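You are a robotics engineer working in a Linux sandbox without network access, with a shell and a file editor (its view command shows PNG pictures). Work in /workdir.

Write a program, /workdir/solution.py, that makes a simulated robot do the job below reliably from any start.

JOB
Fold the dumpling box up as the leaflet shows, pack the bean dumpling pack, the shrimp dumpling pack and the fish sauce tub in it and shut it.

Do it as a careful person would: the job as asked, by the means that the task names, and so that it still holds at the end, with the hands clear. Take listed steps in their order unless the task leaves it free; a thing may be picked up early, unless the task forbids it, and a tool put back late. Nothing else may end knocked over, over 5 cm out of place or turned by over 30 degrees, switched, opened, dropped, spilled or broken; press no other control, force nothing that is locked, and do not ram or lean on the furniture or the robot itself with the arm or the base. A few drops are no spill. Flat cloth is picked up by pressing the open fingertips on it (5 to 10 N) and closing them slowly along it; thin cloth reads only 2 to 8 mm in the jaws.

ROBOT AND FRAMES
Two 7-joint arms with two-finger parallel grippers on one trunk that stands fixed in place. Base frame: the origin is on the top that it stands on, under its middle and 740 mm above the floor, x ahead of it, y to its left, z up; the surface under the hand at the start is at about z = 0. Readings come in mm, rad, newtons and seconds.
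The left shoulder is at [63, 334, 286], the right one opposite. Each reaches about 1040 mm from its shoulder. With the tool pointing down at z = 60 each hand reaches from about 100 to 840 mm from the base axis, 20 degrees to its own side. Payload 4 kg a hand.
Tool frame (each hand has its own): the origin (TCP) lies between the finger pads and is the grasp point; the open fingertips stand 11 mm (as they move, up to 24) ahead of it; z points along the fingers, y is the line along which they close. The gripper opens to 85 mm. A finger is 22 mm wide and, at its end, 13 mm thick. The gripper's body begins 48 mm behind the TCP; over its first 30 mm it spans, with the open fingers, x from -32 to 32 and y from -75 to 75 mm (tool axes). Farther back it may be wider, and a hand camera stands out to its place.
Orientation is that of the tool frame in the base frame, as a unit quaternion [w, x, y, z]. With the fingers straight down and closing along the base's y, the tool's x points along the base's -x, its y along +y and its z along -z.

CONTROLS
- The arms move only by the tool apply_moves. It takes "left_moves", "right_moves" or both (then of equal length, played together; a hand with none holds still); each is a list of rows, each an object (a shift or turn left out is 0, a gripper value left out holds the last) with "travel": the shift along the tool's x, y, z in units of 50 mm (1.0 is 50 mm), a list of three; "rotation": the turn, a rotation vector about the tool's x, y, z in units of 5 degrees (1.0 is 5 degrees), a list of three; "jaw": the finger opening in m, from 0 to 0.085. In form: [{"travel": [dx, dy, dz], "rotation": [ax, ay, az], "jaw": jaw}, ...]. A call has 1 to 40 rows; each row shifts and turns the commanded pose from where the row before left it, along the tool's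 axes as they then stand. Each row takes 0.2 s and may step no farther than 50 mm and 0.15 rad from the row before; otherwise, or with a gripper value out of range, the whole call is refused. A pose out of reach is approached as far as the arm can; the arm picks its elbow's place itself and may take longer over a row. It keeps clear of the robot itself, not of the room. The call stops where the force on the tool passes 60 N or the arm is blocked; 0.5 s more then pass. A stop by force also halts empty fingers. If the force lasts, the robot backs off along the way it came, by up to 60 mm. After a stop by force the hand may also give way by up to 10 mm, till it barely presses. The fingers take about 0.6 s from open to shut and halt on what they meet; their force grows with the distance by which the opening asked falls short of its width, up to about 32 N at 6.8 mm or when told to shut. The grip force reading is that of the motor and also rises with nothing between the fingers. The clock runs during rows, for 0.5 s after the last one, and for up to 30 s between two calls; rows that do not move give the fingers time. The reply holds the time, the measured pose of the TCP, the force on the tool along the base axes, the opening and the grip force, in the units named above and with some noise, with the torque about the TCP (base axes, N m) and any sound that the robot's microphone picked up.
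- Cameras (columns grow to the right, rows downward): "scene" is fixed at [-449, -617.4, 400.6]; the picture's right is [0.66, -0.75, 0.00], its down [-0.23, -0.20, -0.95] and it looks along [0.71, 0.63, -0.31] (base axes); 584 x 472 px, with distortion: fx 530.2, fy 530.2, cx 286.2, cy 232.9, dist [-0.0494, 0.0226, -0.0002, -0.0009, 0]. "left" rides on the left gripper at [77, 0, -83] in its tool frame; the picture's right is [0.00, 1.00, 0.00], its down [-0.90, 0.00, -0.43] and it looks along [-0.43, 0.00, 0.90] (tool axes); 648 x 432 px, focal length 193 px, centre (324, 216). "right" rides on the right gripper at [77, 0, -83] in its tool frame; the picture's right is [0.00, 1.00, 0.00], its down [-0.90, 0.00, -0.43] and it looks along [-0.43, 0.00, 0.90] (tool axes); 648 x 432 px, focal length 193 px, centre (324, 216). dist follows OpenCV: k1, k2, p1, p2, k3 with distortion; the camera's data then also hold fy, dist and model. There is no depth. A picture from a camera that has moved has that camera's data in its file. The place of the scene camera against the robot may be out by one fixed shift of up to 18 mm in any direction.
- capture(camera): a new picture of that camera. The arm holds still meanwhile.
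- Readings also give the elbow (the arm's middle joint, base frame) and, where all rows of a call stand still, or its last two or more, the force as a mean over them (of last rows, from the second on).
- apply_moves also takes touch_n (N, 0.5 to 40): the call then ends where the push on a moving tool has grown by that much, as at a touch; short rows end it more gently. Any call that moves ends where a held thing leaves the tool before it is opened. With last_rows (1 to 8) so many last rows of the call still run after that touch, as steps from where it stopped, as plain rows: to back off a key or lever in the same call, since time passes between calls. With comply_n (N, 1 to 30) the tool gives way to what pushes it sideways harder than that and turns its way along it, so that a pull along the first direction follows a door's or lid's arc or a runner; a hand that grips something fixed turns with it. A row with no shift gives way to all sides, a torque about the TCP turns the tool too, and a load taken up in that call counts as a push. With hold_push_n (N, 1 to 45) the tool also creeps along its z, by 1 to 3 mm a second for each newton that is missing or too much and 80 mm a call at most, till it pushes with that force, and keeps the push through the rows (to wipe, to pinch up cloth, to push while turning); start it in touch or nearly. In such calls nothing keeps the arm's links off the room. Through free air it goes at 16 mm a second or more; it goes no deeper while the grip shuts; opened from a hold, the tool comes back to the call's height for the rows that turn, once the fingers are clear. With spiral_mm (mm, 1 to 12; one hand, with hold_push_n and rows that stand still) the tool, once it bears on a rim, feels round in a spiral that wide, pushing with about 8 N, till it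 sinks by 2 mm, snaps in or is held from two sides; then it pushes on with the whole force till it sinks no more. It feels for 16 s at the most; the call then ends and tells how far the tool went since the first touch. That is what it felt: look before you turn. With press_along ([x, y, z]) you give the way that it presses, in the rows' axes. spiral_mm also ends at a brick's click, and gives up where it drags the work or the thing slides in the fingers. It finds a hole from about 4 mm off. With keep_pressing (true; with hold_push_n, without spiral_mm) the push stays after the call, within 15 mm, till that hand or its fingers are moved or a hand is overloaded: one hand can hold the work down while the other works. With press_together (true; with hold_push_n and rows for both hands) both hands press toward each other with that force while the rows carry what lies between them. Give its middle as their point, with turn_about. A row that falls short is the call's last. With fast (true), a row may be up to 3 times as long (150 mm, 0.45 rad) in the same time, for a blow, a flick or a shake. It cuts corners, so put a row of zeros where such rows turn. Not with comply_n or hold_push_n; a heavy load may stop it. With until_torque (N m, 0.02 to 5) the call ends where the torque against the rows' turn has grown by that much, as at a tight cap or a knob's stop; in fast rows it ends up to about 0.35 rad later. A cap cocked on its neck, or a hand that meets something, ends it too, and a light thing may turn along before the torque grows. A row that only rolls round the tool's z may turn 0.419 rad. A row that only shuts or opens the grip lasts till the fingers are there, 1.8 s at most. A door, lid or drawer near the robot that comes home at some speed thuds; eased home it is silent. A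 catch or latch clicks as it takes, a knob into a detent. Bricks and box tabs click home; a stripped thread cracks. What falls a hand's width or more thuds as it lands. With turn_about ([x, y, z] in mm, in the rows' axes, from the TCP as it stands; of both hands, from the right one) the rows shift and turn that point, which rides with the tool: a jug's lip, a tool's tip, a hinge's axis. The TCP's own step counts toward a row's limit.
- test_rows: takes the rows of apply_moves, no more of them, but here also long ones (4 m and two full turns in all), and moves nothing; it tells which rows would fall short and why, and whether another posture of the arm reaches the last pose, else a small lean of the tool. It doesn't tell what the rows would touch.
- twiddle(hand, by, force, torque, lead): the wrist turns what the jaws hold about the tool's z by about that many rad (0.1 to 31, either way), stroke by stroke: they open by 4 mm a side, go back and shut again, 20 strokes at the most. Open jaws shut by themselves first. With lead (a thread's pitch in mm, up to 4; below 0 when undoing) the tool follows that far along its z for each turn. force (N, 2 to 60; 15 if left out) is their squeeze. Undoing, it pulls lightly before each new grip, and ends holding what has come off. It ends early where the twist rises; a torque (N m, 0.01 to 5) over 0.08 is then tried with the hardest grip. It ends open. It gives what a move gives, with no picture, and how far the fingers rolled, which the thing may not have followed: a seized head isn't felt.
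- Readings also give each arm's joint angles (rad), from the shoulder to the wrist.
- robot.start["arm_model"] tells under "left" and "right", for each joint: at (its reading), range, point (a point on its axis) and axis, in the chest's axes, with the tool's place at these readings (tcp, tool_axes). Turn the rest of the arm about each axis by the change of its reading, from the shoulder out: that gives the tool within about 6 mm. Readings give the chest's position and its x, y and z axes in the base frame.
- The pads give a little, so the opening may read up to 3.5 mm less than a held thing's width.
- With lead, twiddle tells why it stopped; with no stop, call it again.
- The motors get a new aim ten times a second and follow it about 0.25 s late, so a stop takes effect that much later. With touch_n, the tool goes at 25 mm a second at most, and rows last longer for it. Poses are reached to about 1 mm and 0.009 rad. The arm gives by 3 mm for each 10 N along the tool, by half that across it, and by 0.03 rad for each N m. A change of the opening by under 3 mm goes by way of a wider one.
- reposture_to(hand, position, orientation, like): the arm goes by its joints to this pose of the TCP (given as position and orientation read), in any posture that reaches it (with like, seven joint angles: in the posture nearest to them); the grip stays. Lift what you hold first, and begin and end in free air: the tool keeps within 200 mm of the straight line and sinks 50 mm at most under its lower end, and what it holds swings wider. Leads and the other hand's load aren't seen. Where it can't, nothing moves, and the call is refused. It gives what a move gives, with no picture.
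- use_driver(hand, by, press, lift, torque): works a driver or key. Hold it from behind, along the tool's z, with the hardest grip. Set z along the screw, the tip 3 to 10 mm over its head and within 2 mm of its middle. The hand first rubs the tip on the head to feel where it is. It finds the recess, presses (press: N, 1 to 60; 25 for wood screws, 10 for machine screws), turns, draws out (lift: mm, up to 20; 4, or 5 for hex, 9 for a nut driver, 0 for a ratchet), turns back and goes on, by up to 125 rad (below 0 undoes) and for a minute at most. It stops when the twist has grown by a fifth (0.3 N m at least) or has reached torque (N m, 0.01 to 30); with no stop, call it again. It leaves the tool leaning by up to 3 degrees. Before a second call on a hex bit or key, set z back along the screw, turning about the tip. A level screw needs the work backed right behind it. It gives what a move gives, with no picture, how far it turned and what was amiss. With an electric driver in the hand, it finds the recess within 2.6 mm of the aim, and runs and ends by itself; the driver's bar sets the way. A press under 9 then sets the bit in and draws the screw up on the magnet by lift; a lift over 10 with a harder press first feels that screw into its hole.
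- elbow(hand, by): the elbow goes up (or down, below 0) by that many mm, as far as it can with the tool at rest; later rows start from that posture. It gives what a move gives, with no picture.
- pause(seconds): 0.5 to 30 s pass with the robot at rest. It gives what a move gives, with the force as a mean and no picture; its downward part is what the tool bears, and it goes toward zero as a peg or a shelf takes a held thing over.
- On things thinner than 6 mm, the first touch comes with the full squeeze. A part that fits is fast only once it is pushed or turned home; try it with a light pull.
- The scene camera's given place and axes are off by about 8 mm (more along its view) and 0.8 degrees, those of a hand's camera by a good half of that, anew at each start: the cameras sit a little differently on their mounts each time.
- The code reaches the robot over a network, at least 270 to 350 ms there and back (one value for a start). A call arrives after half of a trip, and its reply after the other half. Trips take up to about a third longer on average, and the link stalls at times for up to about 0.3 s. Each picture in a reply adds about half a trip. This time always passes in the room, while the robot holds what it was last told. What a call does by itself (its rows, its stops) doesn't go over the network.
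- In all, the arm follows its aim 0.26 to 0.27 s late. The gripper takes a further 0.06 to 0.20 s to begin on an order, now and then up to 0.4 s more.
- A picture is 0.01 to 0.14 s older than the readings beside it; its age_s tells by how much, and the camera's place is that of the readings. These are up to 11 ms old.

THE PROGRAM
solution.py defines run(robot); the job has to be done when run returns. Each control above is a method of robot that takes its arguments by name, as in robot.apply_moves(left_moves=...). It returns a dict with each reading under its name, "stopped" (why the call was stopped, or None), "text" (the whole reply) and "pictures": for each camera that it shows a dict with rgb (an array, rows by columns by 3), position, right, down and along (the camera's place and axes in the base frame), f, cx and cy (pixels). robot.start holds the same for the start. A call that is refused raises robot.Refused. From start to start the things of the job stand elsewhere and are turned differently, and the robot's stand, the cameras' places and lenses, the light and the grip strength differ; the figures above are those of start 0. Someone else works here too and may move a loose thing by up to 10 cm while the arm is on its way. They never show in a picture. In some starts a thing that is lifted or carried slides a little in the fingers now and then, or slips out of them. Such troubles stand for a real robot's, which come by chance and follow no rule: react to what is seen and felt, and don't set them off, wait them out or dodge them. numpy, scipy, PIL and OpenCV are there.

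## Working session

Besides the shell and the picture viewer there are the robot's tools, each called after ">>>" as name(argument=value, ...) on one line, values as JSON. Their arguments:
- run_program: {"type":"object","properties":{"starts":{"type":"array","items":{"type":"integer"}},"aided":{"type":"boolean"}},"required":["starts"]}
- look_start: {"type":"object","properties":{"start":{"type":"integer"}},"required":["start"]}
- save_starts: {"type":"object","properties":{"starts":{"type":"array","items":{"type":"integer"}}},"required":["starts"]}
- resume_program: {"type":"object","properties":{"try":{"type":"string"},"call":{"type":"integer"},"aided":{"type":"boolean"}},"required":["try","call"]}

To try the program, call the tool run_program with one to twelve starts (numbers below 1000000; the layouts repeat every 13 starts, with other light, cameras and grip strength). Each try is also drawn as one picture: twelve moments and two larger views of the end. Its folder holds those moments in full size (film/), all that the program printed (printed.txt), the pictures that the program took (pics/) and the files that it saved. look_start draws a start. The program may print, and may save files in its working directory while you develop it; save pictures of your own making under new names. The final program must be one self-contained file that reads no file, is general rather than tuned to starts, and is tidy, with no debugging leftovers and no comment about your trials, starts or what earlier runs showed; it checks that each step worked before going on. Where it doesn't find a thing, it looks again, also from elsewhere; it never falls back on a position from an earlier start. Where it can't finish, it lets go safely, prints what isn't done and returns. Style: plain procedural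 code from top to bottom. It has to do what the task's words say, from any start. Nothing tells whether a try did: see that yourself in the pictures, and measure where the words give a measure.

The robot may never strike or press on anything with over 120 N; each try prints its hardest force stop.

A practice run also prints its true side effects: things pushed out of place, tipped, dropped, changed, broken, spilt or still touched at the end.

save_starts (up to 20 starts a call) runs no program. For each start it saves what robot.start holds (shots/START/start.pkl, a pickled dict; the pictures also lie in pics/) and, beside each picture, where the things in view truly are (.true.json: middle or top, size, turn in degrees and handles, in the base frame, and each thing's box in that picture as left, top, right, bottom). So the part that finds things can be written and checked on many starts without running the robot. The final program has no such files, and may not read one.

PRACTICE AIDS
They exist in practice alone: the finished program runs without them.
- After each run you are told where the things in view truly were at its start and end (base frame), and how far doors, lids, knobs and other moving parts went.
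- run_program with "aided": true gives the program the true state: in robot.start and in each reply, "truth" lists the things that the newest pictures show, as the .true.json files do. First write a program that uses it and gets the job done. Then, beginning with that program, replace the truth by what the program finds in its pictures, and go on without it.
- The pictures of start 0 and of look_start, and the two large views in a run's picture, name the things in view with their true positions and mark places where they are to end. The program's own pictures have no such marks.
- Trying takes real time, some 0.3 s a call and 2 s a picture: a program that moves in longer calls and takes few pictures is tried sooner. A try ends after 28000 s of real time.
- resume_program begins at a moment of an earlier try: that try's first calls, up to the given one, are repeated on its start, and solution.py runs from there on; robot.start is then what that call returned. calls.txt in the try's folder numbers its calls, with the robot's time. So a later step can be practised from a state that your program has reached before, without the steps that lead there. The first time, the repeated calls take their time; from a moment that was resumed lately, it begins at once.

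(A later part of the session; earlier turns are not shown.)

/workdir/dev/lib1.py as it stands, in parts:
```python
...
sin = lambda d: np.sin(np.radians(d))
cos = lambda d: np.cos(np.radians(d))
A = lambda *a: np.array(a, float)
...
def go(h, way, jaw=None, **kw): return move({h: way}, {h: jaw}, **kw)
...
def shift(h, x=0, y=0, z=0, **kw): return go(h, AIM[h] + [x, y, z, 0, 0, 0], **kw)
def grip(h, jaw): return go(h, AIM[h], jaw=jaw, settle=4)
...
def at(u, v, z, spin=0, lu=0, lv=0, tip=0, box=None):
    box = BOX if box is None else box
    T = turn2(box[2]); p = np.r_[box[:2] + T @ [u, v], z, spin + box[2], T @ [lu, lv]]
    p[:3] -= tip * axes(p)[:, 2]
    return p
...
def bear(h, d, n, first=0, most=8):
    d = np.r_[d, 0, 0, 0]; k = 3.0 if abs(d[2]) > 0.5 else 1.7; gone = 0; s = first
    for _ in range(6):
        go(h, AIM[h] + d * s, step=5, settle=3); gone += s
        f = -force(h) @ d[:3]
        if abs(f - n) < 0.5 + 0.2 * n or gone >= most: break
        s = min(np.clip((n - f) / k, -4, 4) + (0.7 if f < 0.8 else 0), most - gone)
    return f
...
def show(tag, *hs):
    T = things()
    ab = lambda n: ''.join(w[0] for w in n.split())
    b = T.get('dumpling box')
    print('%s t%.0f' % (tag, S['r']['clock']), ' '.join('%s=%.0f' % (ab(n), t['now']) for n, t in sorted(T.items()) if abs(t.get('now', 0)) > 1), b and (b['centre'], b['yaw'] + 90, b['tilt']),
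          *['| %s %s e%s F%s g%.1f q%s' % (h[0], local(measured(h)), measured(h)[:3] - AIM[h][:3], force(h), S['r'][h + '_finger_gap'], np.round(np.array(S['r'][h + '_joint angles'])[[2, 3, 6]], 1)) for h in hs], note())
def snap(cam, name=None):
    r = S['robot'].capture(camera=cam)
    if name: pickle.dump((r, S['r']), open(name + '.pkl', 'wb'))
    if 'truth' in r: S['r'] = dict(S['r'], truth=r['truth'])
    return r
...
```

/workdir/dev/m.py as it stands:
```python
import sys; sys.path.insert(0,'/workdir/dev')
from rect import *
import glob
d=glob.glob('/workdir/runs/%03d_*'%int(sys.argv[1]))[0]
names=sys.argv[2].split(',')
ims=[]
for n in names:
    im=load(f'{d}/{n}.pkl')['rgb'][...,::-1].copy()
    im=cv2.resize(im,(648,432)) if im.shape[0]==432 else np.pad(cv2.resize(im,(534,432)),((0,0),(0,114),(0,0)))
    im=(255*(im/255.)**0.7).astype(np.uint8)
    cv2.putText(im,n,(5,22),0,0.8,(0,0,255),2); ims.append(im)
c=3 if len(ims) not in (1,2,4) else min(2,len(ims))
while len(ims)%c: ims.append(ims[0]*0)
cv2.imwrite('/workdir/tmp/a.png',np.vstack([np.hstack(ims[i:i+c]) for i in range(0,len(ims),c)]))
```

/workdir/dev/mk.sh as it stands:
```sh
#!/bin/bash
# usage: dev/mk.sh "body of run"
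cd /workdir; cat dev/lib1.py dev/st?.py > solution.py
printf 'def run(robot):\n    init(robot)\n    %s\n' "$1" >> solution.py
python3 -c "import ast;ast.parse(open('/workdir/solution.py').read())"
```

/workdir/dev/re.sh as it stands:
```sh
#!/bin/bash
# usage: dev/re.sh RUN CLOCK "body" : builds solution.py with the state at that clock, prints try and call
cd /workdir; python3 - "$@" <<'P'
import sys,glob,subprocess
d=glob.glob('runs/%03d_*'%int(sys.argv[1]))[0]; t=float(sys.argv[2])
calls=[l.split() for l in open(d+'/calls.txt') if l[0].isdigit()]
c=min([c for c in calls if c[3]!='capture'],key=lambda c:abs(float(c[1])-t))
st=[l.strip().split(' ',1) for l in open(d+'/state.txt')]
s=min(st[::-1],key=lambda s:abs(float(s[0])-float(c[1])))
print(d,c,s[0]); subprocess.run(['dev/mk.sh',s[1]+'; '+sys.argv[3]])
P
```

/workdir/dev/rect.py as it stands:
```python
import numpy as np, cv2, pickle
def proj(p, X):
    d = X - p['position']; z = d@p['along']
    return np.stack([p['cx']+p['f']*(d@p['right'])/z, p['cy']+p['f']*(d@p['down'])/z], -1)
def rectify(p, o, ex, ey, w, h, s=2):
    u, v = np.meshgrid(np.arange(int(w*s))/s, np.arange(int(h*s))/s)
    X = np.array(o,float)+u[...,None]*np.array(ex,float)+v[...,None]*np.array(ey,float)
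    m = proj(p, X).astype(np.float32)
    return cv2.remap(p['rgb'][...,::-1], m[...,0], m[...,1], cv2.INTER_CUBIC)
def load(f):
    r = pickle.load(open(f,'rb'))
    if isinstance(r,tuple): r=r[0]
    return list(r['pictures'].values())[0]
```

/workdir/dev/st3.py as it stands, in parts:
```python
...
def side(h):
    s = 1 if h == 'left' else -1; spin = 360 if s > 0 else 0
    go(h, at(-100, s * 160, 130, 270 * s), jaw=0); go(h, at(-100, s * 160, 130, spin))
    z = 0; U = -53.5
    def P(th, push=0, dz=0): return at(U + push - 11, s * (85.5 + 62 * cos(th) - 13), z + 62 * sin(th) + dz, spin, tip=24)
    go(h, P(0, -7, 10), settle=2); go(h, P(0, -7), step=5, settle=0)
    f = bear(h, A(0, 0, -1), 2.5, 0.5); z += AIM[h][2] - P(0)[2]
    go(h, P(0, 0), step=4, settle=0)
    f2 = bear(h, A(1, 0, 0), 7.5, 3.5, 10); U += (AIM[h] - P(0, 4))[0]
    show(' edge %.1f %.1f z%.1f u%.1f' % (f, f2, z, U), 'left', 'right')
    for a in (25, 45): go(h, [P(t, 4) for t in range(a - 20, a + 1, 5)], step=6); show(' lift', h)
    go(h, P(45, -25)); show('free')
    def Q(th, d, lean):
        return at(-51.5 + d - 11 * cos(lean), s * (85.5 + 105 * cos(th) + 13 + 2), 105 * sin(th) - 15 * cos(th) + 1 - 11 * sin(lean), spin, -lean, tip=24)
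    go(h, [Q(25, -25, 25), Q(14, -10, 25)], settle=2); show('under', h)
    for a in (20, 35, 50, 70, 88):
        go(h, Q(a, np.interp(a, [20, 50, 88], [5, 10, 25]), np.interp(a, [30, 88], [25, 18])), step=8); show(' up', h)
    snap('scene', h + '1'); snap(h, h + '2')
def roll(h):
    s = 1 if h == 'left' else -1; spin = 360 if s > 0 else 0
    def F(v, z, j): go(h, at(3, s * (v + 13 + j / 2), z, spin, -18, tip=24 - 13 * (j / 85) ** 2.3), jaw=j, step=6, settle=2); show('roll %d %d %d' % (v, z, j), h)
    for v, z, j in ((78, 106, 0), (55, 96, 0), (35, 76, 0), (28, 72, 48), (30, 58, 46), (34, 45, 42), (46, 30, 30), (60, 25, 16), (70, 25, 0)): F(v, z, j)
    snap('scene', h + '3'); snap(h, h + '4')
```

```bash
cd /workdir && cut -c1-250 runs/026_*/printed.txt | head -26
```

```text
 edge 2.8 6.1 z0.2 x0.9 t182 lfe=-1 rbe=92 ([186.0, 139.0, 1.0], 3.0, 0) | l [ 84.8 143.2  25.1] e[0.4 2.6 2.3] F[1.1 6.2 3.3] g0.0 q[ 0.2  2.3 -1.5] 
 s1 t185 lbe=30 lfe=-1 rbe=92 ([186.0, 138.0, 1.0], 4.0, 0) | l [ 84.4 134.8  49. ] e[0.  2.5 2.2] F[1.2 9.9 4.7] g0.0 q[ 0.2  2.3 -1.5] 
 s2 t190 lbe=65 lfe=-1 rbe=92 ([186.0, 138.0, 1.0], 4.0, 0) | l [ 84.7 115.9  58.8] e[ 0.5 -0.3  1. ] F[-0.1  0.2  0.1] g0.0 q[ 0.2  2.3 -1.6] 
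 over t193 fw=75 lbe=172 lfe=-1 rbe=92 ([186.0, 138.0, 1.0], 4.0, 0) | l [82.6 60.5 29.2] e[-1.7  1.1  5.4] F[ 0.   3.6 14.1] g0.0 q[ 0.1  2.2 -1.6] 
ear t212 lbe=92 lfe=-1 rbe=90 rfe=-1 ([186.0, 137.0, 1.0], 4.0, 0) | r [ 91.4 -84.4  32.7] e[ 0.6 -1.8  0.7] F[0.  0.1 0.1] g2.1 q[-0.3  1.6 -0.8] 
pinch t217 fw=120 lbe=92 lfe=-1 rbe=90 ([186.0, 137.0, 1.0], 4.0, 0) | l [-25.7  45.4  50.2] e[0.3 0.4 0.7] F[ 0.3 -0.2  1.3] g1.9 q[ 0.   2.4 -1.7] 
carry t225 bw=69 fw=93 lbe=92 lfe=-1 rbe=90 rfe=-1 ([354.0, 315.0, 2.0], 0.0, 1) | l [-48.9  45.9  58.9] e[1.4 0.9 2. ] F[ 1.4 -0.9 -0.8] g1.9 q[ 0.2  2.4 -1.2] | r [ 38.2 -83.   48. ] e[ 0.2 -0.5  0.9] F[-1.2  0.1  3.7] g2.1 q[ 0.6  1.4 -1.8] 
away t229 bw=62 fw=94 lbe=92 lfe=-1 rbe=90 rfe=-1 ([354.0, 316.0, 3.0], 0.0, 0) | r [ -49.2 -109.1  140.6] e[0.8 0.9 0.6] F[ 0.1  0.1 -1. ] g24.7 q[ 0.1  1.3 -1.3] 
base t239 bw=62 fw=93 lbe=92 lfe=-1 l=7 rbe=90 rfe=-1 ([354.0, 316.0, 1.0], 0.0, 0) | l [-49.5  46.3  58.3] e[0.8 1.3 1.4] F[-0.4 -0.5 -1.7] g1.9 q[ 0.2  2.4 -1.2] | r [  5.2 -44.9  28.3] e[ 1.4 -0.8  0.9] F[ 0.3 -0.   2.6] g0.0 q[ 0.4  1.3 -2.5] 
near t242 bw=85 fw=89 lbe=92 lfe=-1 l=5 rbe=90 rfe=-1 ([440.0, 346.0, 1.0], 0.0, 0) | l [-56.3  47.   57.2] e[-0.8  2.   0.2] F[-2.  -0.8  2.9] g1.9 q[ 0.1  2.2 -1.2] | r [  3.1 -45.   27.9] e[-0.7 -0.9  0.5] F[-0.5  0.2  3.1] g0.0 q[ 0.4  1.  -2.5] 
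home t251 bw=90 fw=90 lbe=92 lfe=-1 l=1 rbe=90 rfe=-1 ([446.0, 345.0, 1.0], 0.0, 0) | l [-49.8  46.   57.3] e[-5.   1.   0.3] F[-7.5  1.3  0.5] g1.9 q[ 0.2  2.2 -1.2] | r [  3.5 -45.4  28. ] e[-0.3 -1.3  0.6] F[ 1.6 -0.1  2.4] g0.0 q[ 0.4  1.  -2.5] 
home t252 bw=90 fw=90 lbe=92 lfe=-1 l=1 rbe=90 rfe=-1 tf=1 ([446.0, 345.0, 1.0], 0.0, 0) | l [-49.4  45.8  57.4] e[-4.6  0.8  0.4] F[-7.2  1.   0.8] g1.9 q[ 0.2  2.2 -1.2] 
flat t263 bw=90 fw=90 lbe=92 lfe=-1 rbe=90 rfe=172 ([446.0, 345.0, 1.0], 0.0, 0) | l [-54.   45.4  57.3] e[-4.7  0.4  0.3] F[-7.5  0.9  1.3] g1.9 q[ 0.2  2.2 -1.2] | r [-51.5 -57.5  50.8] e[-1.  -0.5 -1.2] F[-3.1  0.2 -1.2] g7.5 q[ 0.3  0.9 -2.4] 
flat t278 bw=90 fw=90 lbe=92 lfe=172 rbe=90 rfe=172 ([446.0, 346.0, 1.0], 0.0, 1) | l [-51.8  58.   52.7] e[-1.3  1.   0.7] F[-3.3  1.6  1.7] g7.5 q[ 0.   2.2 -0.9] | r [-51.7 -56.6  50.7] e[-1.2  0.4 -1.3] F[-2.2  1.2 -0.1] g7.5 q[ 0.3  0.9 -2.4] 
held t283 bw=89 fw=90 lbe=92 lfe=172 rbe=90 rfe=104 ([445.0, 344.0, 2.0], 0.0, 1) | l [-52.   57.1  52.9] e[-1.5  0.1  0.9] F[-3.5 -1.3  1.9] g7.5 q[ 0.   2.2 -0.9] 
 edge 3.4 7.4 z-0.0 u-52.6 t304 bw=89 fw=90 lbe=92 lfe=172 rbe=90 rfe=104 ([446.0, 345.0, 2.0], 0.0, 1) | l [-50.8  58.2  52.9] e[-1.3  0.2  0.9] F[-2.5 -0.9  1.4] g7.5 q[ 0.   2.2 -0.9] | r [ -64.1 -134.3   23.8] e[-4.5  0.2 -0.2] F[-7.4 -1.8  5.9] 
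 lift t306 bw=90 fw=90 lbe=92 lfe=172 rbe=90 rfe=104 row=20 ([446.0, 345.0, 2.0], 0.0, 0) | r [ -64.1 -130.1   44.9] e[-4.5 -1.4 -5.3] F[-6.9 -1.6  0. ] g0.0 q[-0.7  1.   1.7] 
 lift t308 bw=90 fw=90 lbe=92 lfe=172 rbe=90 rfe=104 row=6 ([445.0, 345.0, 1.0], 0.0, 0) | r [ -58.5 -118.    65.5] e[ 1.1 -1.7 -2.3] F[-0.1  0.7  0.2] g0.0 q[-0.7  1.   1.8] 
free t309 bw=90 fw=90 lbe=92 lfe=172 rbe=90 rfe=104 row=6 ([445.0, 345.0, 1.0], 0.0, 0) 
under t312 bw=90 fw=90 lbe=92 lfe=172 rfe=104 row=6 ([445.0, 345.0, 1.0], 0.0, 0) | r [ -80.  -204.1   27.5] e[ 1.6 -1.7 -1.4] F[ 0.1 -0.2 -0.3] g0.0 q[-0.4  1.7  1.1] 
 up t313 bw=90 fw=90 lbe=92 lfe=172 rfe=104 row=6 ([445.0, 345.0, 1.0], 0.0, 0) | r [ -65.1 -199.2   39.3] e[ 1.5 -0.  -0.6] F[ 0.1 -0.6 -1. ] g0.0 q[-0.4  1.6  1.1] 
 up t315 bw=90 fw=90 lbe=92 lfe=172 rfe=104 row=6 ([445.0, 345.0, 1.0], 0.0, 0) | r [ -61.6 -186.2   67. ] e[2.3 0.3 0.7] F[-0.5  0.4  0.1] g0.0 q[-0.4  1.5  1.2] 
 up t317 bw=90 fw=90 lbe=92 lfe=172 rfe=104 row=6 ([445.0, 345.0, 1.0], 0.0, 0) | r [ -59.5 -167.1   89.6] e[ 1.4  0.9 -0.1] F[-0.1 -0.4 -0.1] g0.0 q[-0.5  1.4  1.3] 
 up t319 bw=90 fw=90 lbe=92 lfe=172 rbe=90 rfe=104 row=6 ([445.0, 345.0, 1.0], 0.0, 0) | r [ -51.3 -135.4  114.1] e[0.9 1.  0.8] F[1.  0.  0.2] g0.0 q[-0.5  1.3  1.5] 
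 up t321 bw=90 fw=90 lbe=92 lfe=172 rbe=90 rfe=104 row=6 ([445.0, 345.0, 1.0], 0.0, 0) | r [ -43.2 -104.7  123.9] e[ 1.2 -0.5 -0.9] F[0.3 0.  0.7] g0.0 q[-0.5  1.1  1.6] 
roll 78 106 0 t325 bw=90 fw=90 lbe=92 rbe=90 rfe=104 row=6 tf=1 ([445.0, 345.0, 1.0], 0.0, 0) | r [ -3.5 -92.1 128.3] e[ 0.9 -1.1 -0.5] F[ 0.2  0.  -0.1] g0.0 q[-0.5  0.9  1.7] 
```

```bash
cd /workdir && python3 - <<'E'
s=open('dev/st3.py').read()
i=s.index("    for a in (25, 45)"); j=s.index("    snap('scene', h + '1')")
s=s[:i]+'''    go(h, [P(t, 4) for t in range(5, 31, 5)], step=6, settle=0); show(' lift', h)
    go(h, P(30, -25)); show('free')
    def Q(th, d):
        lean = np.interp(th, [10, 40, 60, 88], [0, 22, 22, 18]); r = np.interp(th, [50, 88], [105, 120])
        return at(U + d - 11 * cos(lean), s * (85.5 + r * cos(th) + 11), max(1 + r * sin(th), 10.5) - 11 * sin(lean), spin, -lean, tip=14)
    go(h, [Q(15, -15), Q(5, -8)], settle=2); go(h, Q(5, 0), step=4); f = bear(h, A(1, 0, 0), 5, 3, 10); show('under', h)
    for a in (20, 35, 50, 70, 88):
        go(h, [Q(t, np.interp(t, [35, 55, 70, 88], [5, 9, 15, 25])) for t in (a - 10, a - 5, a)], step=8); show(' up', h)
'''+s[j:]
s=s.replace("((78, 106, 0), (55, 96, 0)","((72, 108, 0), (52, 97, 0)")
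open('dev/st3.py','w').write(s)
E
dev/re.sh 26 283 "snap('right'); true_box(); side('right'); roll('right')"
```

```text
runs/026_start0 ['129', '282.9', 's', 'apply_moves'] 282.9
```

>>> resume_program(try="runs/026_start0", call=129, aided=true)

```text
start 0: the program ran to its end; ended at 346 s after 34 calls; force stops 0; side effects: order box front is still touched; order box left front ear is still touched; order box right side is still touched; order box right roll is still touched; order box right inner is still touched; picture: runs/027_start0/film.png
truly, at the start (base frame, mm): dumpling box middle [168.0, 161.0, 1.0], turned -90.0 degrees; bean dumpling pack middle [183.0, -280.0, 9.0], turned 75.0 degrees; dumpling box inside top [172.0, 161.0, 2.0], turned -90.0 degrees; shrimp dumpling pack middle [122.0, -185.0, 9.0], turned 179.0 degrees; fish sauce tub middle [15.0, -201.0, 9.0], turned -102.0 degrees; dumpling box right lid wing middle [342.0, 58.0, 1.0], turned to 0.0 degrees (shut 90.0, open 0.0); leaflet middle [394.0, -228.0, 133.0], turned -89.0 degrees; dumpling box right back ear middle [254.0, 54.0, 1.0], turned to 0.0 degrees (shut 90.0, open 0.0); dumpling box lid middle [341.0, 161.0, 1.0], turned to -0.0 degrees (shut 90.0, open 0.0); dumpling box tuck flap middle [425.0, 162.0, 1.0], turned to -0.0 degrees (shut 90.0, open 0.0); dumpling box back wall middle [255.0, 161.0, 1.0], turned to -0.0 degrees (shut 90.0, open 0.0); dumpling box right outer wall middle [168.0, 41.0, 1.0], turned to -0.0 degrees (shut 90.0, open 0.0); dumpling box right wall top middle [168.0, 4.0, 1.0], turned to 0.0 degrees (shut 90.0, open 0.0); dumpling box right inner wall middle [168.0, -31.0, 1.0], turned to 0.0 degrees (shut 90.0, open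 0.0); dumpling box left lid wing middle [342.0, 264.0, 1.0], turned to 0.0 degrees (shut 90.0, open 0.0); dumpling box left back ear middle [253.0, 268.0, 1.0], turned to 0.0 degrees (shut 90.0, open 0.0)
truly, at the end (base frame, mm): dumpling box middle [445.0, 350.0, 1.0], turned -90.0 degrees; bean dumpling pack middle [183.0, -280.0, 9.0], turned 75.0 degrees; dumpling box inside top [449.0, 350.0, 2.0], turned -90.0 degrees; shrimp dumpling pack middle [122.0, -185.0, 9.0], turned 179.0 degrees; fish sauce tub middle [15.0, -201.0, 9.0], turned -102.0 degrees; dumpling box right wall top middle [444.0, 267.0, 68.0], turned to 102.3 degrees (shut 90.0, open 0.0); dumpling box left front ear middle [395.0, 410.0, 33.0], turned to 172.1 degrees (shut 90.0, open 0.0); dumpling box right outer wall middle [444.0, 264.0, 35.0], turned to 90.4 degrees (shut 90.0, open 0.0); dumpling box right inner wall middle [444.0, 278.0, 36.0], turned to 61.1 degrees (shut 90.0, open 0.0); dumpling box right back ear middle [474.0, 267.0, 33.0], turned to 93.3 degrees (shut 90.0, open 0.0); dumpling box right front ear middle [414.0, 268.0, 33.0], turned to 93.2 degrees (shut 90.0, open 0.0); dumpling box front wall middle [391.0, 350.0, 35.0], turned to 89.9 degrees (shut 90.0, open 0.0); dumpling box right lid wing middle [496.0, 246.0, 122.0], turned to 0.2 degrees (shut 90.0, open 0.0); dumpling box left back ear middle [475.0, 432.0, 33.0], turned to 92.3 degrees (shut 90.0, open 0.0); dumpling box left outer wall middle [445.0, 470.0, 1.0], turned to 0.1 degrees (shut 90.0, open 0.0); dumpling box back wall middle [498.0, 349.0, 35.0], turned to 90.1 degrees (shut 90.0, open 0.0)
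truly, parts that move: dumpling box right lid wing turns from 90 (shut) to 0 (open) degrees: 0 at the start, 0 to 0.2 on the way, 0.2 at the end; dumpling box right back ear turns from 90 (shut) to 0 (open) degrees: 0 at the start, 0 to 106.5 on the way, 93.3 at the end; dumpling box lid turns from 90 (shut) to 0 (open) degrees: -0 at the start, -0 to 7 on the way, 0.9 at the end; dumpling box tuck flap turns from 90 (shut) to 0 (open) degrees: -0 at the start, -0 to 1.3 on the way, 1.3 at the end; dumpling box back wall turns from 90 (shut) to 0 (open) degrees: -0 at the start, -0 to 90.2 on the way, 90.1 at the end; dumpling box right outer wall turns from 90 (shut) to 0 (open) degrees: -0 at the start, -0 to 90.7 on the way, 90.4 at the end; dumpling box right wall top turns from 90 (shut) to 0 (open) degrees: 0 at the start, 0 to 102.4 on the way, 102.3 at the end; dumpling box right inner wall turns from 90 (shut) to 0 (open) degrees: 0 at the start, -0.1 to 61.1 on the way, 61.1 at the end
 F[-3.6 -0.2 -0.8] g0.0 q[-0.6  1.4  1.6] 
 up t318 bw=90 fw=90 lbe=92 lfe=172 rfe=104 riw=4 row=32 rwt=5 ([446.0, 345.0, 1.0], 0.0, 0) | r [ -63.7 -181.8   71.4] e[-1.2  0.7  0.3] F[-2.5  0.2 -0.6] g0.0 q[-0.5  1.5  1.4] 
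 up t320 bw=90 fw=90 lbe=92 lfe=172 rfe=104 riw=7 row=48 rwt=8 ([446.0, 345.0, 1.0], 0.0, 0) | r [ -58.9 -164.9   89.8] e[ 1.2 -0.9 -0.5] F[-0.4 -0.5 -0.8] g0.0 q[-0.5  1.4  1.4] 
 up t323 bw=90 fw=90 lbe=92 lfe=172 rfe=104 riw=7 row=67 rwt=7 ([445.0, 345.0, 1.0], 0.0, 0) | r [ -52.4 -136.5  116. ] e[ 0.5 -1.4 -0.3] F[-0.1 -0.5  1. ] g0.0 q[-0.5  1.3  1.5] 
 up t325 bw=90 fw=90 lbe=92 lfe=172 rbe=90 rfe=104 riw=5 row=86 rwt=5 ([445.0, 345.0, 1.0], 0.0, 0) | r [-42.8 -99.7 128.8] e[-0.3  1.  -2. ] F[-0.5  0.3 -0.7] g0.0 q[-0.6  1.   1.6] 
roll 72 108 0 t329 fw=90 lbe=92 lfe=172 rbe=90 rfe=103 riw=7 row=90 rwt=8 ([445.0, 345.0, 1.0], 0.0, 0) | r [ -3.5 -86.6 130.1] e[ 0.9 -1.6 -0.7] F[-0.3 -0.5  0.2] g0.0 q[-0.6  0.9  1.7] 
roll 52 97 0 t331 fw=90 lbe=92 lfe=172 rbe=99 rfe=103 riw=14 row=90 rwt=37 ([445.0, 346.0, 1.0], 0.0, 0) | r [ -3.2 -65.5 118.9] e[ 1.2 -0.5 -0.9] F[ 0.1 -1.4  0.4] g0.0 q[-0.6  0.7  1.7] 
roll 35 76 0 t334 fw=90 lbe=92 lfe=172 rbe=96 rfe=103 riw=10 row=90 rwt=77 ([445.0, 346.0, 1.0], 0.0, 0) | r [ -3.4 -47.5  98.3] e[ 1.   0.5 -0.5] F[ 0.3 -0.1  0.7] g0.0 q[-0.6  0.6  1.8] 
roll 28 72 48 t336 fw=90 lbe=92 lfe=172 rbe=92 rfe=103 riw=9 row=82 rwt=90 ([446.0, 346.0, 1.0], 0.0, 0) | r [ -2.  -64.8  93. ] e[1.3 0.2 1.5] F[-0.9 -0.   2.7] g48.8 q[-0.5  0.8  1.7] 
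roll 30 58 46 t338 fw=90 lbe=92 lfe=172 rbe=106 rfe=107 riw=4 row=91 rwt=100 ([446.0, 346.0, 1.0], 0.0, 0) | r [  0.3 -69.3  85.5] e[ 3.7 -3.3  7.7] F[-2.3 -7.2 12.8] g48.8 q[-0.5  0.8  1.7] 
roll 34 45 42 t340 fw=90 lbe=92 lfe=172 rbe=106 rfe=106 riw=31 row=91 rwt=86 ([446.0, 347.0, 1.0], 0.0, 0) | r [  2.  -72.9  81.2] e[ 5.6 -4.9 15.8] F[ -4.1 -16.4  23.9] g48.8 q[-0.5  0.8  1.7] 
roll 46 30 30 t342 bw=90 fw=90 lbe=92 lfe=172 rbe=93 rfe=93 riw=61 row=90 rwt=102 ([446.0, 351.0, 1.0], 0.0, 0) | r [  7.9 -80.4  62.3] e[12.  -6.4 10.6] F[  4.7 -14.   13.5] g46.9 q[-0.5  0.9  1.7] 
roll 60 25 16 t343 bw=90 fw=90 lbe=92 lfe=172 rbe=93 rfe=93 riw=61 row=90 rwt=102 ([445.0, 350.0, 1.0], 0.0, 0) | r [  6.9 -81.9  61.3] e[11.2 -0.9 13.7] F[ 7.  -5.1 15.2] g47.6 q[-0.5  0.9  1.6] 
roll 70 25 0 t345 bw=90 fw=90 lbe=92 lfe=172 rbe=93 rfe=93 riw=61 row=90 rwt=102 ([445.0, 350.0, 1.0], 0.0, 0) | r [  6.4 -82.6  61.4] e[10.8  0.4 13.6] F[ 6.3 -3.1 15.5] g47.6 q[-0.5  0.9  1.6]
```

```bash
cd /workdir && cut -c1-250 runs/027_*/printed.txt | head -9; python3 dev/m.py 27 right1,right2,right3,right4
```

```text
 edge 3.5 5.8 z-0.5 u-52.7 t301 bw=89 fw=90 lbe=92 lfe=172 rbe=90 rfe=104 ([446.0, 344.0, 2.0], 0.0, 1) | l [-50.8  58.5  53.1] e[-1.3  0.5  1.1] F[-3.  -0.6  1.4] g7.6 q[ 0.   2.2 -0.9] | r [ -64.4 -132.8   24. ] e[-4.7  1.7  0.5] F[-5.8  1.3  4.5] 
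 lift t304 bw=90 fw=90 lbe=92 lfe=172 rbe=90 rfe=104 row=4 ([445.0, 345.0, 1.0], 0.0, 0) | r [ -59.8 -125.6   54.4] e[-0.1  0.6 -0.1] F[ 0.4 -0.1 -0.7] g0.0 q[-0.7  1.   1.8] 
free t306 bw=90 fw=90 lbe=92 lfe=172 rbe=90 rfe=104 row=4 ([445.0, 345.0, 1.0], 0.0, 0) 
under t314 bw=90 fw=90 lbe=92 lfe=172 rfe=104 row=4 ([446.0, 345.0, 1.0], 0.0, 0) | r [ -59.9 -200.9   23.9] e[-1.6  0.2 -0.6] F[-4.8 -1.   3.6] g0.0 q[-0.7  1.3  1.7] 
 up t316 bw=90 fw=90 lbe=92 lfe=172 rfe=104 row=19 ([446.0, 345.0, 1.0], 0.0, 0) | r [ -61.8 -194.9   49.4] e[-1.4  0.3  0. ] F[-3.6 -0.2 -0.8] g0.0 q[-0.6  1.4  1.6] 
 up t318 bw=90 fw=90 lbe=92 lfe=172 rfe=104 riw=4 row=32 rwt=5 ([446.0, 345.0, 1.0], 0.0, 0) | r [ -63.7 -181.8   71.4] e[-1.2  0.7  0.3] F[-2.5  0.2 -0.6] g0.0 q[-0.5  1.5  1.4] 
 up t320 bw=90 fw=90 lbe=92 lfe=172 rfe=104 riw=7 row=48 rwt=8 ([446.0, 345.0, 1.0], 0.0, 0) | r [ -58.9 -164.9   89.8] e[ 1.2 -0.9 -0.5] F[-0.4 -0.5 -0.8] g0.0 q[-0.5  1.4  1.4] 
 up t323 bw=90 fw=90 lbe=92 lfe=172 rfe=104 riw=7 row=67 rwt=7 ([445.0, 345.0, 1.0], 0.0, 0) | r [ -52.4 -136.5  116. ] e[ 0.5 -1.4 -0.3] F[-0.1 -0.5  1. ] g0.0 q[-0.5  1.3  1.5] 
 up t325 bw=90 fw=90 lbe=92 lfe=172 rbe=90 rfe=104 riw=5 row=86 rwt=5 ([445.0, 345.0, 1.0], 0.0, 0) | r [-42.8 -99.7 128.8] e[-0.3  1.  -2. ] F[-0.5  0.3 -0.7] g0.0 q[-0.6  1.   1.6] 
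```

View /workdir/tmp/a.png

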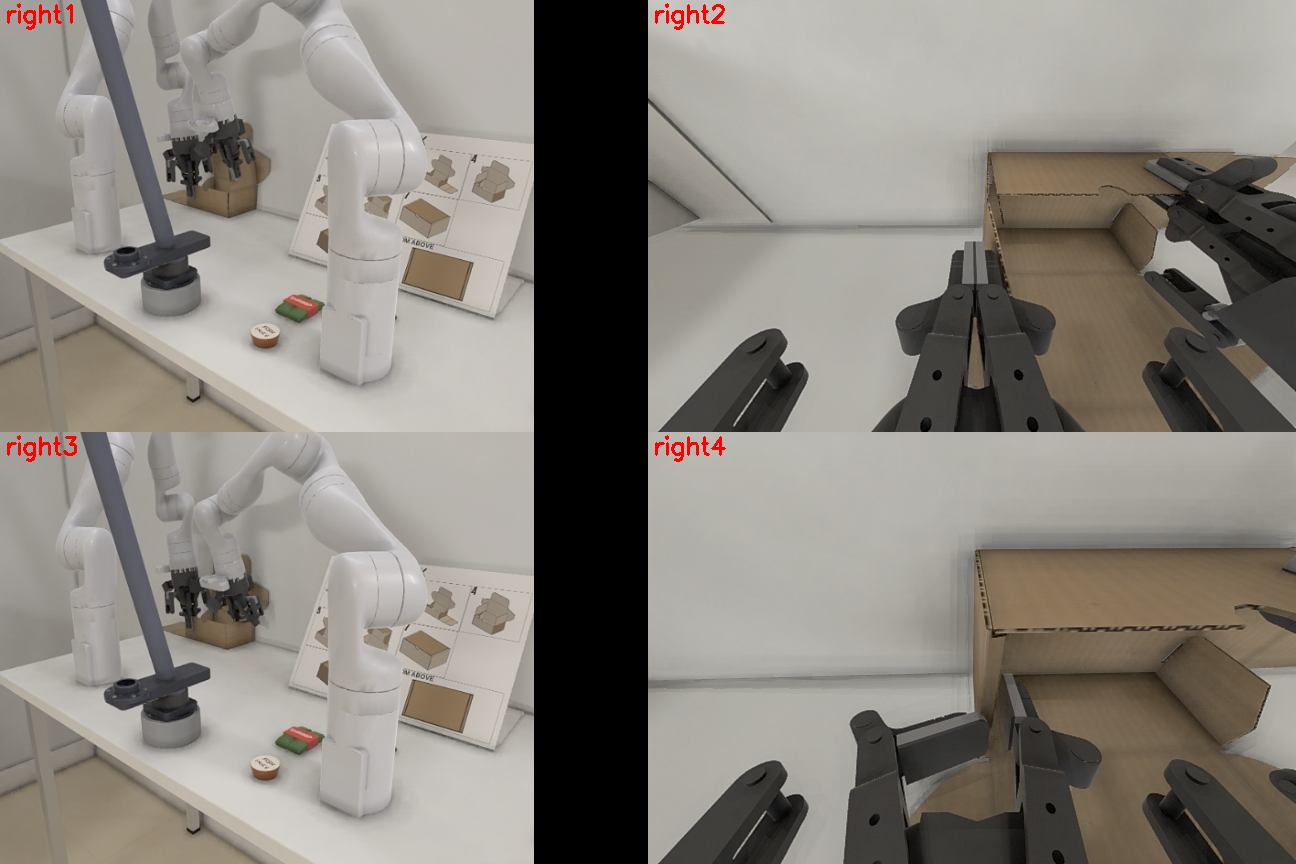

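```bash
cd /workdir && python3 - <<'E'
s=open('dev/st3.py').read()
s=s.replace("(35, 76, 0), (28, 72, 48), (30, 58, 46), (34, 45, 42), (46, 30, 30), (60, 25, 16), (70, 25, 0)","(32, 78, 0), (26, 76, 35), (24, 76, 72), (26, 56, 70), (32, 44, 46), (44, 30, 34), (58, 25, 20), (69, 25, 0)")
s=s.replace("    snap('scene', h + '3'); snap(h, h + '4')","    grip(h, 0); show('shut', h); grip(h, 30); shift(h, z=70); show('left it', h); snap('scene', h + '3'); snap(h, h + '4')")
s+='''def hold(h):
    s = 1 if h == 'left' else -1
    P = lambda u, v, z=52: at(u, s * v, z, 270 * s, -1.5, 8 * s)
    go(h, at(-100, s * 160, 130, AIM[h][3])); go(h, [at(-100, s * 160, 130, 270 * s), P(-54.5, 65, 120)], jaw=30); go(h, P(-54.5, 55), settle=2)
    grip(h, 0); go(h, P(-50.5, 55)); show('hold', 'left', 'right')
'''
open('dev/st3.py','w').write(s)
E
dev/re.sh 27 325 "snap('right'); roll('right'); hold('right'); let_go('left'); snap('left'); true_box(); side('left'); roll('left')"
```

```text
runs/027_start0 ['150', '325.4', 's', 'apply_moves'] 325.4
```

>>> resume_program(try="runs/027_start0", call=150, aided=true)

```text
start 0: the program ran to its end; ended at 446 s after 64 calls; force stops 0; side effects: order box front is still touched; order box right inner is still touched; picture: runs/028_start0/film.png
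truly, at the start (base frame, mm): dumpling box middle [168.0, 161.0, 1.0], turned -90.0 degrees; bean dumpling pack middle [183.0, -280.0, 9.0], turned 75.0 degrees; dumpling box inside top [172.0, 161.0, 2.0], turned -90.0 degrees; shrimp dumpling pack middle [122.0, -185.0, 9.0], turned 179.0 degrees; fish sauce tub middle [15.0, -201.0, 9.0], turned -102.0 degrees; dumpling box right lid wing middle [342.0, 58.0, 1.0], turned to 0.0 degrees (shut 90.0, open 0.0); leaflet middle [394.0, -228.0, 133.0], turned -89.0 degrees; dumpling box right back ear middle [254.0, 54.0, 1.0], turned to 0.0 degrees (shut 90.0, open 0.0); dumpling box lid middle [341.0, 161.0, 1.0], turned to -0.0 degrees (shut 90.0, open 0.0); dumpling box tuck flap middle [425.0, 162.0, 1.0], turned to -0.0 degrees (shut 90.0, open 0.0); dumpling box back wall middle [255.0, 161.0, 1.0], turned to -0.0 degrees (shut 90.0, open 0.0); dumpling box right outer wall middle [168.0, 41.0, 1.0], turned to -0.0 degrees (shut 90.0, open 0.0); dumpling box right wall top middle [168.0, 4.0, 1.0], turned to 0.0 degrees (shut 90.0, open 0.0); dumpling box right inner wall middle [168.0, -31.0, 1.0], turned to 0.0 degrees (shut 90.0, open 0.0); dumpling box left lid wing middle [342.0, 264.0, 1.0], turned to 0.0 degrees (shut 90.0, open 0.0); dumpling box left back ear middle [253.0, 268.0, 1.0], turned to 0.0 degrees (shut 90.0, open 0.0)
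truly, at the end (base frame, mm): dumpling box middle [443.0, 343.0, 2.0], turned -90.0 degrees; dumpling box inside top [447.0, 343.0, 3.0], turned -90.0 degrees; shrimp dumpling pack middle [122.0, -185.0, 9.0], turned 179.0 degrees; fish sauce tub middle [15.0, -201.0, 9.0], turned -102.0 degrees; dumpling box right front ear middle [406.0, 276.0, 34.0], turned to 133.1 degrees (shut 90.0, open 0.0); dumpling box front wall middle [389.0, 344.0, 35.0], turned to 89.4 degrees (shut 90.0, open 0.0); dumpling box left lid wing middle [499.0, 446.0, 124.0], turned to 0.8 degrees (shut 90.0, open 0.0); dumpling box right inner wall middle [442.0, 250.0, 67.0], turned to 76.3 degrees (shut 90.0, open 0.0); dumpling box right outer wall middle [442.0, 237.0, 29.0], turned to 53.5 degrees (shut 90.0, open 0.0); dumpling box right wall top middle [441.0, 217.0, 59.0], turned to 40.8 degrees (shut 90.0, open 0.0); dumpling box right back ear middle [478.0, 273.0, 36.0], turned to 124.2 degrees (shut 90.0, open 0.0); dumpling box left front ear middle [413.0, 427.0, 34.0], turned to 90.7 degrees (shut 90.0, open 0.0); dumpling box left back ear middle [474.0, 426.0, 36.0], turned to 90.8 degrees (shut 90.0, open 0.0); dumpling box lid middle [499.0, 343.0, 123.0], turned to 1.6 degrees (shut 90.0, open 0.0); dumpling box back wall middle [498.0, 343.0, 37.0], turned to 87.5 degrees (shut 90.0, open 0.0); dumpling box left outer wall middle [444.0, 463.0, 3.0], turned to 1.7 degrees (shut 90.0, open 0.0)
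truly, parts that move: dumpling box right lid wing turns from 90 (shut) to 0 (open) degrees: 0 at the start, 0 to 0.2 on the way, 0.1 at the end; dumpling box right back ear turns from 90 (shut) to 0 (open) degrees: 0 at the start, 0 to 129.7 on the way, 124.2 at the end; dumpling box lid turns from 90 (shut) to 0 (open) degrees: -0 at the start, -0 to 1.6 on the way, 1.6 at the end; dumpling box tuck flap turns from 90 (shut) to 0 (open) degrees: -0 at the start, -0 to 1 on the way, 1 at the end; dumpling box back wall turns from 90 (shut) to 0 (open) degrees: -0 at the start, -0 to 90.1 on the way, 87.5 at the end; dumpling box right outer wall turns from 90 (shut) to 0 (open) degrees: -0 at the start, -0 to 90.5 on the way, 53.5 at the end; dumpling box right wall top turns from 90 (shut) to 0 (open) degrees: 0 at the start, 0 to 94.7 on the way, 40.8 at the end; dumpling box right inner wall turns from 90 (shut) to 0 (open) degrees: 0 at the start, -0.5 to 109.8 on the way, 76.3 at the end
.0, 343.0, 2.0], -1.0, 1) | l [-46.5 102.4 132.1] e[-2.7  1.8  1.3] F[ 0.2 -0.5 -0.3] g0.0 q[ 0.1  2.3 -2.1] 
roll 72 108 0 t422 bw=88 fw=90 lbe=92 lfe=104 l=1 rbe=124 rfe=133 riw=76 row=54 rwt=41 ([443.0, 343.0, 2.0], -1.0, 1) | l [ -4.8  85.5 131. ] e[-0.4  0.5  0.2] F[-0. -0. -0.] g0.0 q[ 0.2  2.3 -2.3] 
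roll 52 97 0 t424 bw=88 fw=90 lbe=92 lfe=104 l=1 rbe=124 rfe=133 riw=76 row=54 rwt=41 ([443.0, 343.0, 2.0], -1.0, 1) | l [ -3.6  66.2 120.1] e[0.9 1.2 0.3] F[-0.2 -0.2  0.2] g0.0 q[ 0.2  2.3 -2.3] 
roll 32 78 0 t426 bw=88 fw=90 lbe=92 lfe=104 low=2 l=1 rbe=124 rfe=133 riw=76 row=54 rwt=41 ([443.0, 343.0, 2.0], -1.0, 1) | l [ -4.9  44.7 102.2] e[-0.5 -0.3  1.4] F[0.1 0.3 0. ] g0.0 q[ 0.1  2.3 -2.3] 
roll 26 76 35 t428 bw=88 fw=90 lbe=92 lfe=104 low=2 l=1 rbe=124 rfe=133 riw=76 row=54 rwt=41 ([443.0, 343.0, 2.0], 0.0, 1) | l [-5.  56.2 98.2] e[-1.1 -0.3  1. ] F[ 0.   0.  -0.2] g34.8 q[ 0.1  2.3 -2.2] 
roll 24 76 72 t430 bw=88 fw=90 lbe=92 lfe=104 low=2 l=1 rbe=124 rfe=133 riw=76 row=54 rwt=41 ([443.0, 343.0, 2.0], 0.0, 1) | l [-3.8 73.1 91.5] e[-2.1  0.2  1.1] F[0.2 0.  0.1] g71.9 q[ 0.   2.3 -2.2] 
roll 26 56 70 t432 bw=88 fw=90 lbe=92 lfe=104 low=2 rbe=124 rfe=133 riw=76 row=54 rwt=41 ([443.0, 343.0, 2.0], 0.0, 1) | l [-2.6 74.2 73.1] e[-0.7  0.2  2.2] F[ 0.1 -0.1 -0.1] g70.1 q[-0.1  2.3 -2.1] 
roll 32 44 46 t434 bw=88 fw=90 lbe=92 lfe=104 low=2 l=1 rbe=124 rfe=133 riw=76 row=54 rwt=41 ([443.0, 343.0, 2.0], 0.0, 1) | l [-4.8 67.5 65.4] e[-1.3 -0.4  1.6] F[0.4 0.  0. ] g45.8 q[-0.2  2.3 -2.1] 
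roll 44 30 34 t436 bw=88 fw=90 lbe=92 lfe=104 low=2 rbe=124 rfe=133 riw=76 row=54 rwt=41 ([443.0, 343.0, 2.0], 0.0, 1) | l [-4.8 74.2 51.7] e[-0.9  0.2  0.4] F[0.2 0.1 0.3] g34.1 q[-0.2  2.3 -2.1] 
roll 58 25 20 t437 bw=88 fw=90 lbe=92 lfe=102 low=2 rbe=124 rfe=133 riw=76 row=54 rwt=41 ([443.0, 343.0, 2.0], 0.0, 1) | l [-5.  80.5 48.4] e[-0.7 -0.5  1. ] F[0.1 0.3 0.1] g20.0 q[-0.2  2.3 -2.1] 
roll 69 25 0 t439 bw=88 fw=89 lbe=91 lfe=91 low=2 rbe=124 rfe=133 riw=76 row=54 rwt=41 ([443.0, 343.0, 2.0], 0.0, 1) | l [-5.1 82.1 48.7] e[-0.7  0.1  0.9] F[-0.1  0.6 -0.2] g1.8 q[-0.2  2.3 -2.1] 
shut t441 bw=88 fw=89 lbe=91 lfe=91 low=2 rbe=124 rfe=133 riw=76 row=54 rwt=41 ([443.0, 343.0, 2.0], 0.0, 1) | l [-5.1 82.1 48.7] e[-0.7  0.1  0.9] F[-0.3  1.  -0.1] g1.8 q[-0.2  2.3 -2.1] 
left it t444 bw=88 fw=89 lbe=91 lfe=91 low=2 l=2 rbe=124 rfe=133 riw=76 row=54 rwt=41 ([443.0, 343.0, 2.0], 0.0, 1) | l [ -3.9  83.9 119.6] e[0.6 1.9 1.8] F[0.3 0.4 0.6] g30.2 q[ 0.1  2.3 -2.3]
```

```bash
cd /workdir && cut -c1-230 runs/028_*/printed.txt | head -24; python3 dev/m.py 28 right3,right4,left3,left4
```

```text
roll 72 108 0 t328 bw=90 fw=90 lbe=92 lfe=172 rbe=90 rfe=103 riw=7 row=90 rwt=9 ([445.0, 345.0, 1.0], 0.0, 0) | r [ -3.6 -85.9 130.3] e[ 0.8 -0.9 -0.5] F[ 0.4 -0.6  0.1] g0.1 q[-0.5  0.8  1.7] 
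roll 52 97 0 t330 bw=90 fw=90 lbe=92 lfe=172 rbe=100 rfe=103 riw=13 row=90 rwt=37 ([446.0, 346.0, 1.0], 0.0, 0) | r [ -3.3 -65.5 118.9] e[ 1.1 -0.5 -0.9] F[-0.4 -0.8  0.8] g0.1 q[-0.5  0.7  1.7] 
roll 32 78 0 t333 bw=90 fw=90 lbe=92 lfe=172 rbe=95 rfe=103 riw=11 row=90 rwt=75 ([445.0, 346.0, 1.0], 0.0, 0) | r [ -3.4 -45.1 100.2] e[ 1.  -0.1 -0.6] F[-0.4 -0.1  0.9] g0.1 q[-0.5  0.6  1.8] 
roll 26 76 35 t334 bw=90 fw=90 lbe=92 lfe=172 rbe=92 rfe=103 riw=10 row=85 rwt=84 ([445.0, 346.0, 1.0], 0.0, 0) | r [ -3.  -56.2  97.2] e[ 0.9  0.3 -0. ] F[-0.2 -0.   0.2] g34.8 q[-0.5  0.7  1.7] 
roll 24 76 72 t336 bw=90 fw=90 lbe=92 lfe=172 rbe=92 rfe=103 riw=8 row=84 rwt=86 ([445.0, 345.0, 1.0], 0.0, 0) | r [ -0.5 -72.8  90.1] e[ 1.2  0.2 -0.3] F[0.2 0.  0.2] g71.9 q[-0.6  0.8  1.7] 
roll 26 56 70 t338 bw=90 fw=90 lbe=92 lfe=172 rbe=92 rfe=105 riw=40 row=86 rwt=75 ([445.0, 345.0, 1.0], 0.0, 0) | r [ -0.9 -73.1  71.2] e[0.9 0.9 0.3] F[-0.9  0.8  2.4] g70.5 q[-0.6  0.8  1.7] 
roll 32 44 46 t340 bw=90 fw=90 lbe=92 lfe=172 rbe=92 rfe=94 riw=62 row=87 rwt=68 ([445.0, 345.0, 1.0], 0.0, 0) | r [ -2.3 -67.7  64.3] e[1.1 0.3 0.5] F[0.3 0.3 0.7] g46.3 q[-0.5  0.8  1.7] 
roll 44 30 34 t342 bw=90 fw=90 lbe=92 lfe=172 rbe=92 rfe=92 riw=64 row=89 rwt=88 ([445.0, 345.0, 1.0], 0.0, 0) | r [ -2.7 -73.7  51.3] e[ 1.2  0.3 -0. ] F[ 0.1  0.7 -0.1] g33.6 q[-0.5  0.9  1.6] 
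roll 58 25 20 t344 bw=90 fw=90 lbe=92 lfe=172 rbe=90 rfe=90 riw=72 row=89 rwt=95 ([445.0, 344.0, 1.0], 0.0, 0) | r [ -2.8 -79.8  48.2] e[1.5 1.2 0.8] F[-0.1  2.3  0. ] g19.9 q[-0.5  0.9  1.6] 
roll 69 25 0 t345 bw=90 fw=90 lbe=92 lfe=172 rbe=90 rfe=90 riw=110 row=90 rwt=70 ([446.0, 345.0, 1.0], 0.0, 0) | r [ -2.4 -82.6  49.3] e[ 2.  -0.6  1.5] F[-0.9 -1.9  3.2] g6.4 q[-0.5  0.9  1.6] 
shut t347 bw=90 fw=90 lbe=92 lfe=172 rbe=90 rfe=90 riw=110 row=90 rwt=70 ([446.0, 345.0, 1.0], 0.0, 0) | r [ -2.4 -82.6  49.3] e[ 2.  -0.6  1.5] F[-0.9 -1.9  3.3] g6.4 q[-0.5  0.9  1.6] 
left it t351 bw=90 fw=90 lbe=92 lfe=172 rbe=89 rfe=89 riw=61 row=51 rwt=50 ([445.0, 345.0, 1.0], 0.0, 0) | r [ -0.1 -80.3 118.4] e[4.3 1.7 0.6] F[-0.2  0.5 -0.8] g29.8 q[-0.6  0.8  1.7] 
hold t371 bw=88 fw=91 lbe=92 lfe=172 rbe=119 rfe=140 riw=77 row=54 rwt=40 ([443.0, 343.0, 2.0], -1.0, 1) | l [-52.4  58.3  52.9] e[-2.9  0.3  0.9] F[-6.2 -0.2  1.4] g7.6 q[ 0.   2.2 -0.9] | r [-50.6 -52.9  59.6] e[-0.1  2.1  7.6] 
 edge 2.8 6.4 z-2.4 u-54.0 t395 bw=88 fw=90 lbe=92 lfe=104 rfe=134 riw=76 row=54 rwt=40 ([443.0, 343.0, 2.0], -1.0, 1) | l [-65.5 134.5  23.9] e[-4.5 -0.   2.3] F[-6.4  0.1  5. ] g0.0 q[ 0.4  2.2 -2.1] | r [-47.2 -53.7  59.2] e[0.
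 lift t397 bw=88 fw=90 lbe=92 lfe=104 rfe=134 riw=76 row=54 rwt=40 ([443.0, 343.0, 2.0], -1.0, 1) | l [-61.5 127.2  53.5] e[-0.5  1.1  0.9] F[ 0.1 -0.6  0.1] g0.0 q[ 0.5  2.2 -2.2] 
free t398 bw=88 fw=90 lbe=92 lfe=104 rfe=134 riw=76 row=54 rwt=40 ([443.0, 343.0, 2.0], -1.0, 1) 
under t407 bw=88 fw=90 lfe=104 l=1 rfe=133 riw=76 row=54 rwt=40 ([443.0, 343.0, 2.0], -1.0, 1) | l [-60.2 201.2  25.1] e[-3.4 -0.   0.6] F[-3.9  1.3  0.1] g0.0 q[ 0.4  2.  -2. ] 
 up t409 bw=88 fw=90 lfe=104 low=2 l=1 rfe=133 riw=76 row=54 rwt=40 ([443.0, 343.0, 2.0], -1.0, 1) | l [-63.7 194.3  50.6] e[-2.  -0.8  1.2] F[-1.  -0.9  0.6] g0.0 q[ 0.3  2.2 -1.9] 
 up t411 bw=88 fw=90 lfe=104 low=2 l=1 rfe=133 riw=76 row=54 rwt=40 ([443.0, 343.0, 2.0], -1.0, 1) | l [-64.8 182.8  72.9] e[-1.   0.3  1.8] F[ 0.  -0.1  0.3] g0.0 q[-0.1  2.3 -1.5] 
 up t413 bw=88 fw=90 lfe=104 low=2 l=1 rfe=133 riw=76 row=54 rwt=41 ([443.0, 343.0, 2.0], -1.0, 1) | l [-62.9 164.6  91.2] e[-1.4  0.7  0.9] F[-0.8 -0.5  0.4] g0.0 q[-0.4  2.4 -1.4] 
 up t416 bw=88 fw=90 lbe=92 lfe=104 low=2 rfe=133 riw=76 row=54 rwt=41 ([443.0, 343.0, 2.0], -1.0, 1) | l [-56.3 134.2 117.2] e[-2.  -0.8  0.9] F[ 0.6 -0.1 -0.7] g0.0 q[-0.1  2.4 -1.7] 
 up t418 bw=88 fw=90 lbe=92 lfe=104 low=2 l=1 rfe=133 riw=76 row=54 rwt=41 ([443.0, 343.0, 2.0], -1.0, 1) | l [-46.5 102.4 132.1] e[-2.7  1.8  1.3] F[ 0.2 -0.5 -0.3] g0.0 q[ 0.1  2.3 -2.1] 
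roll 72 108 0 t422 bw=88 fw=90 lbe=92 lfe=104 l=1 rbe=124 rfe=133 riw=76 row=54 rwt=41 ([443.0, 343.0, 2.0], -1.0, 1) | l [ -4.8  85.5 131. ] e[-0.4  0.5  0.2] F[-0. -0. -0.] g0.0 q[ 0.2  2.3 -2.3] 
roll 52 97 0 t424 bw=88 fw=90 lbe=92 lfe=104 l=1 rbe=124 rfe=133 riw=76 row=54 rwt=41 ([443.0, 343.0, 2.0], -1.0, 1) | l [ -3.6  66.2 120.1] e[0.9 1.2 0.3] F[-0.2 -0.2  0.2] g0.0 q[ 0.2  2.3 -2.3] 
```

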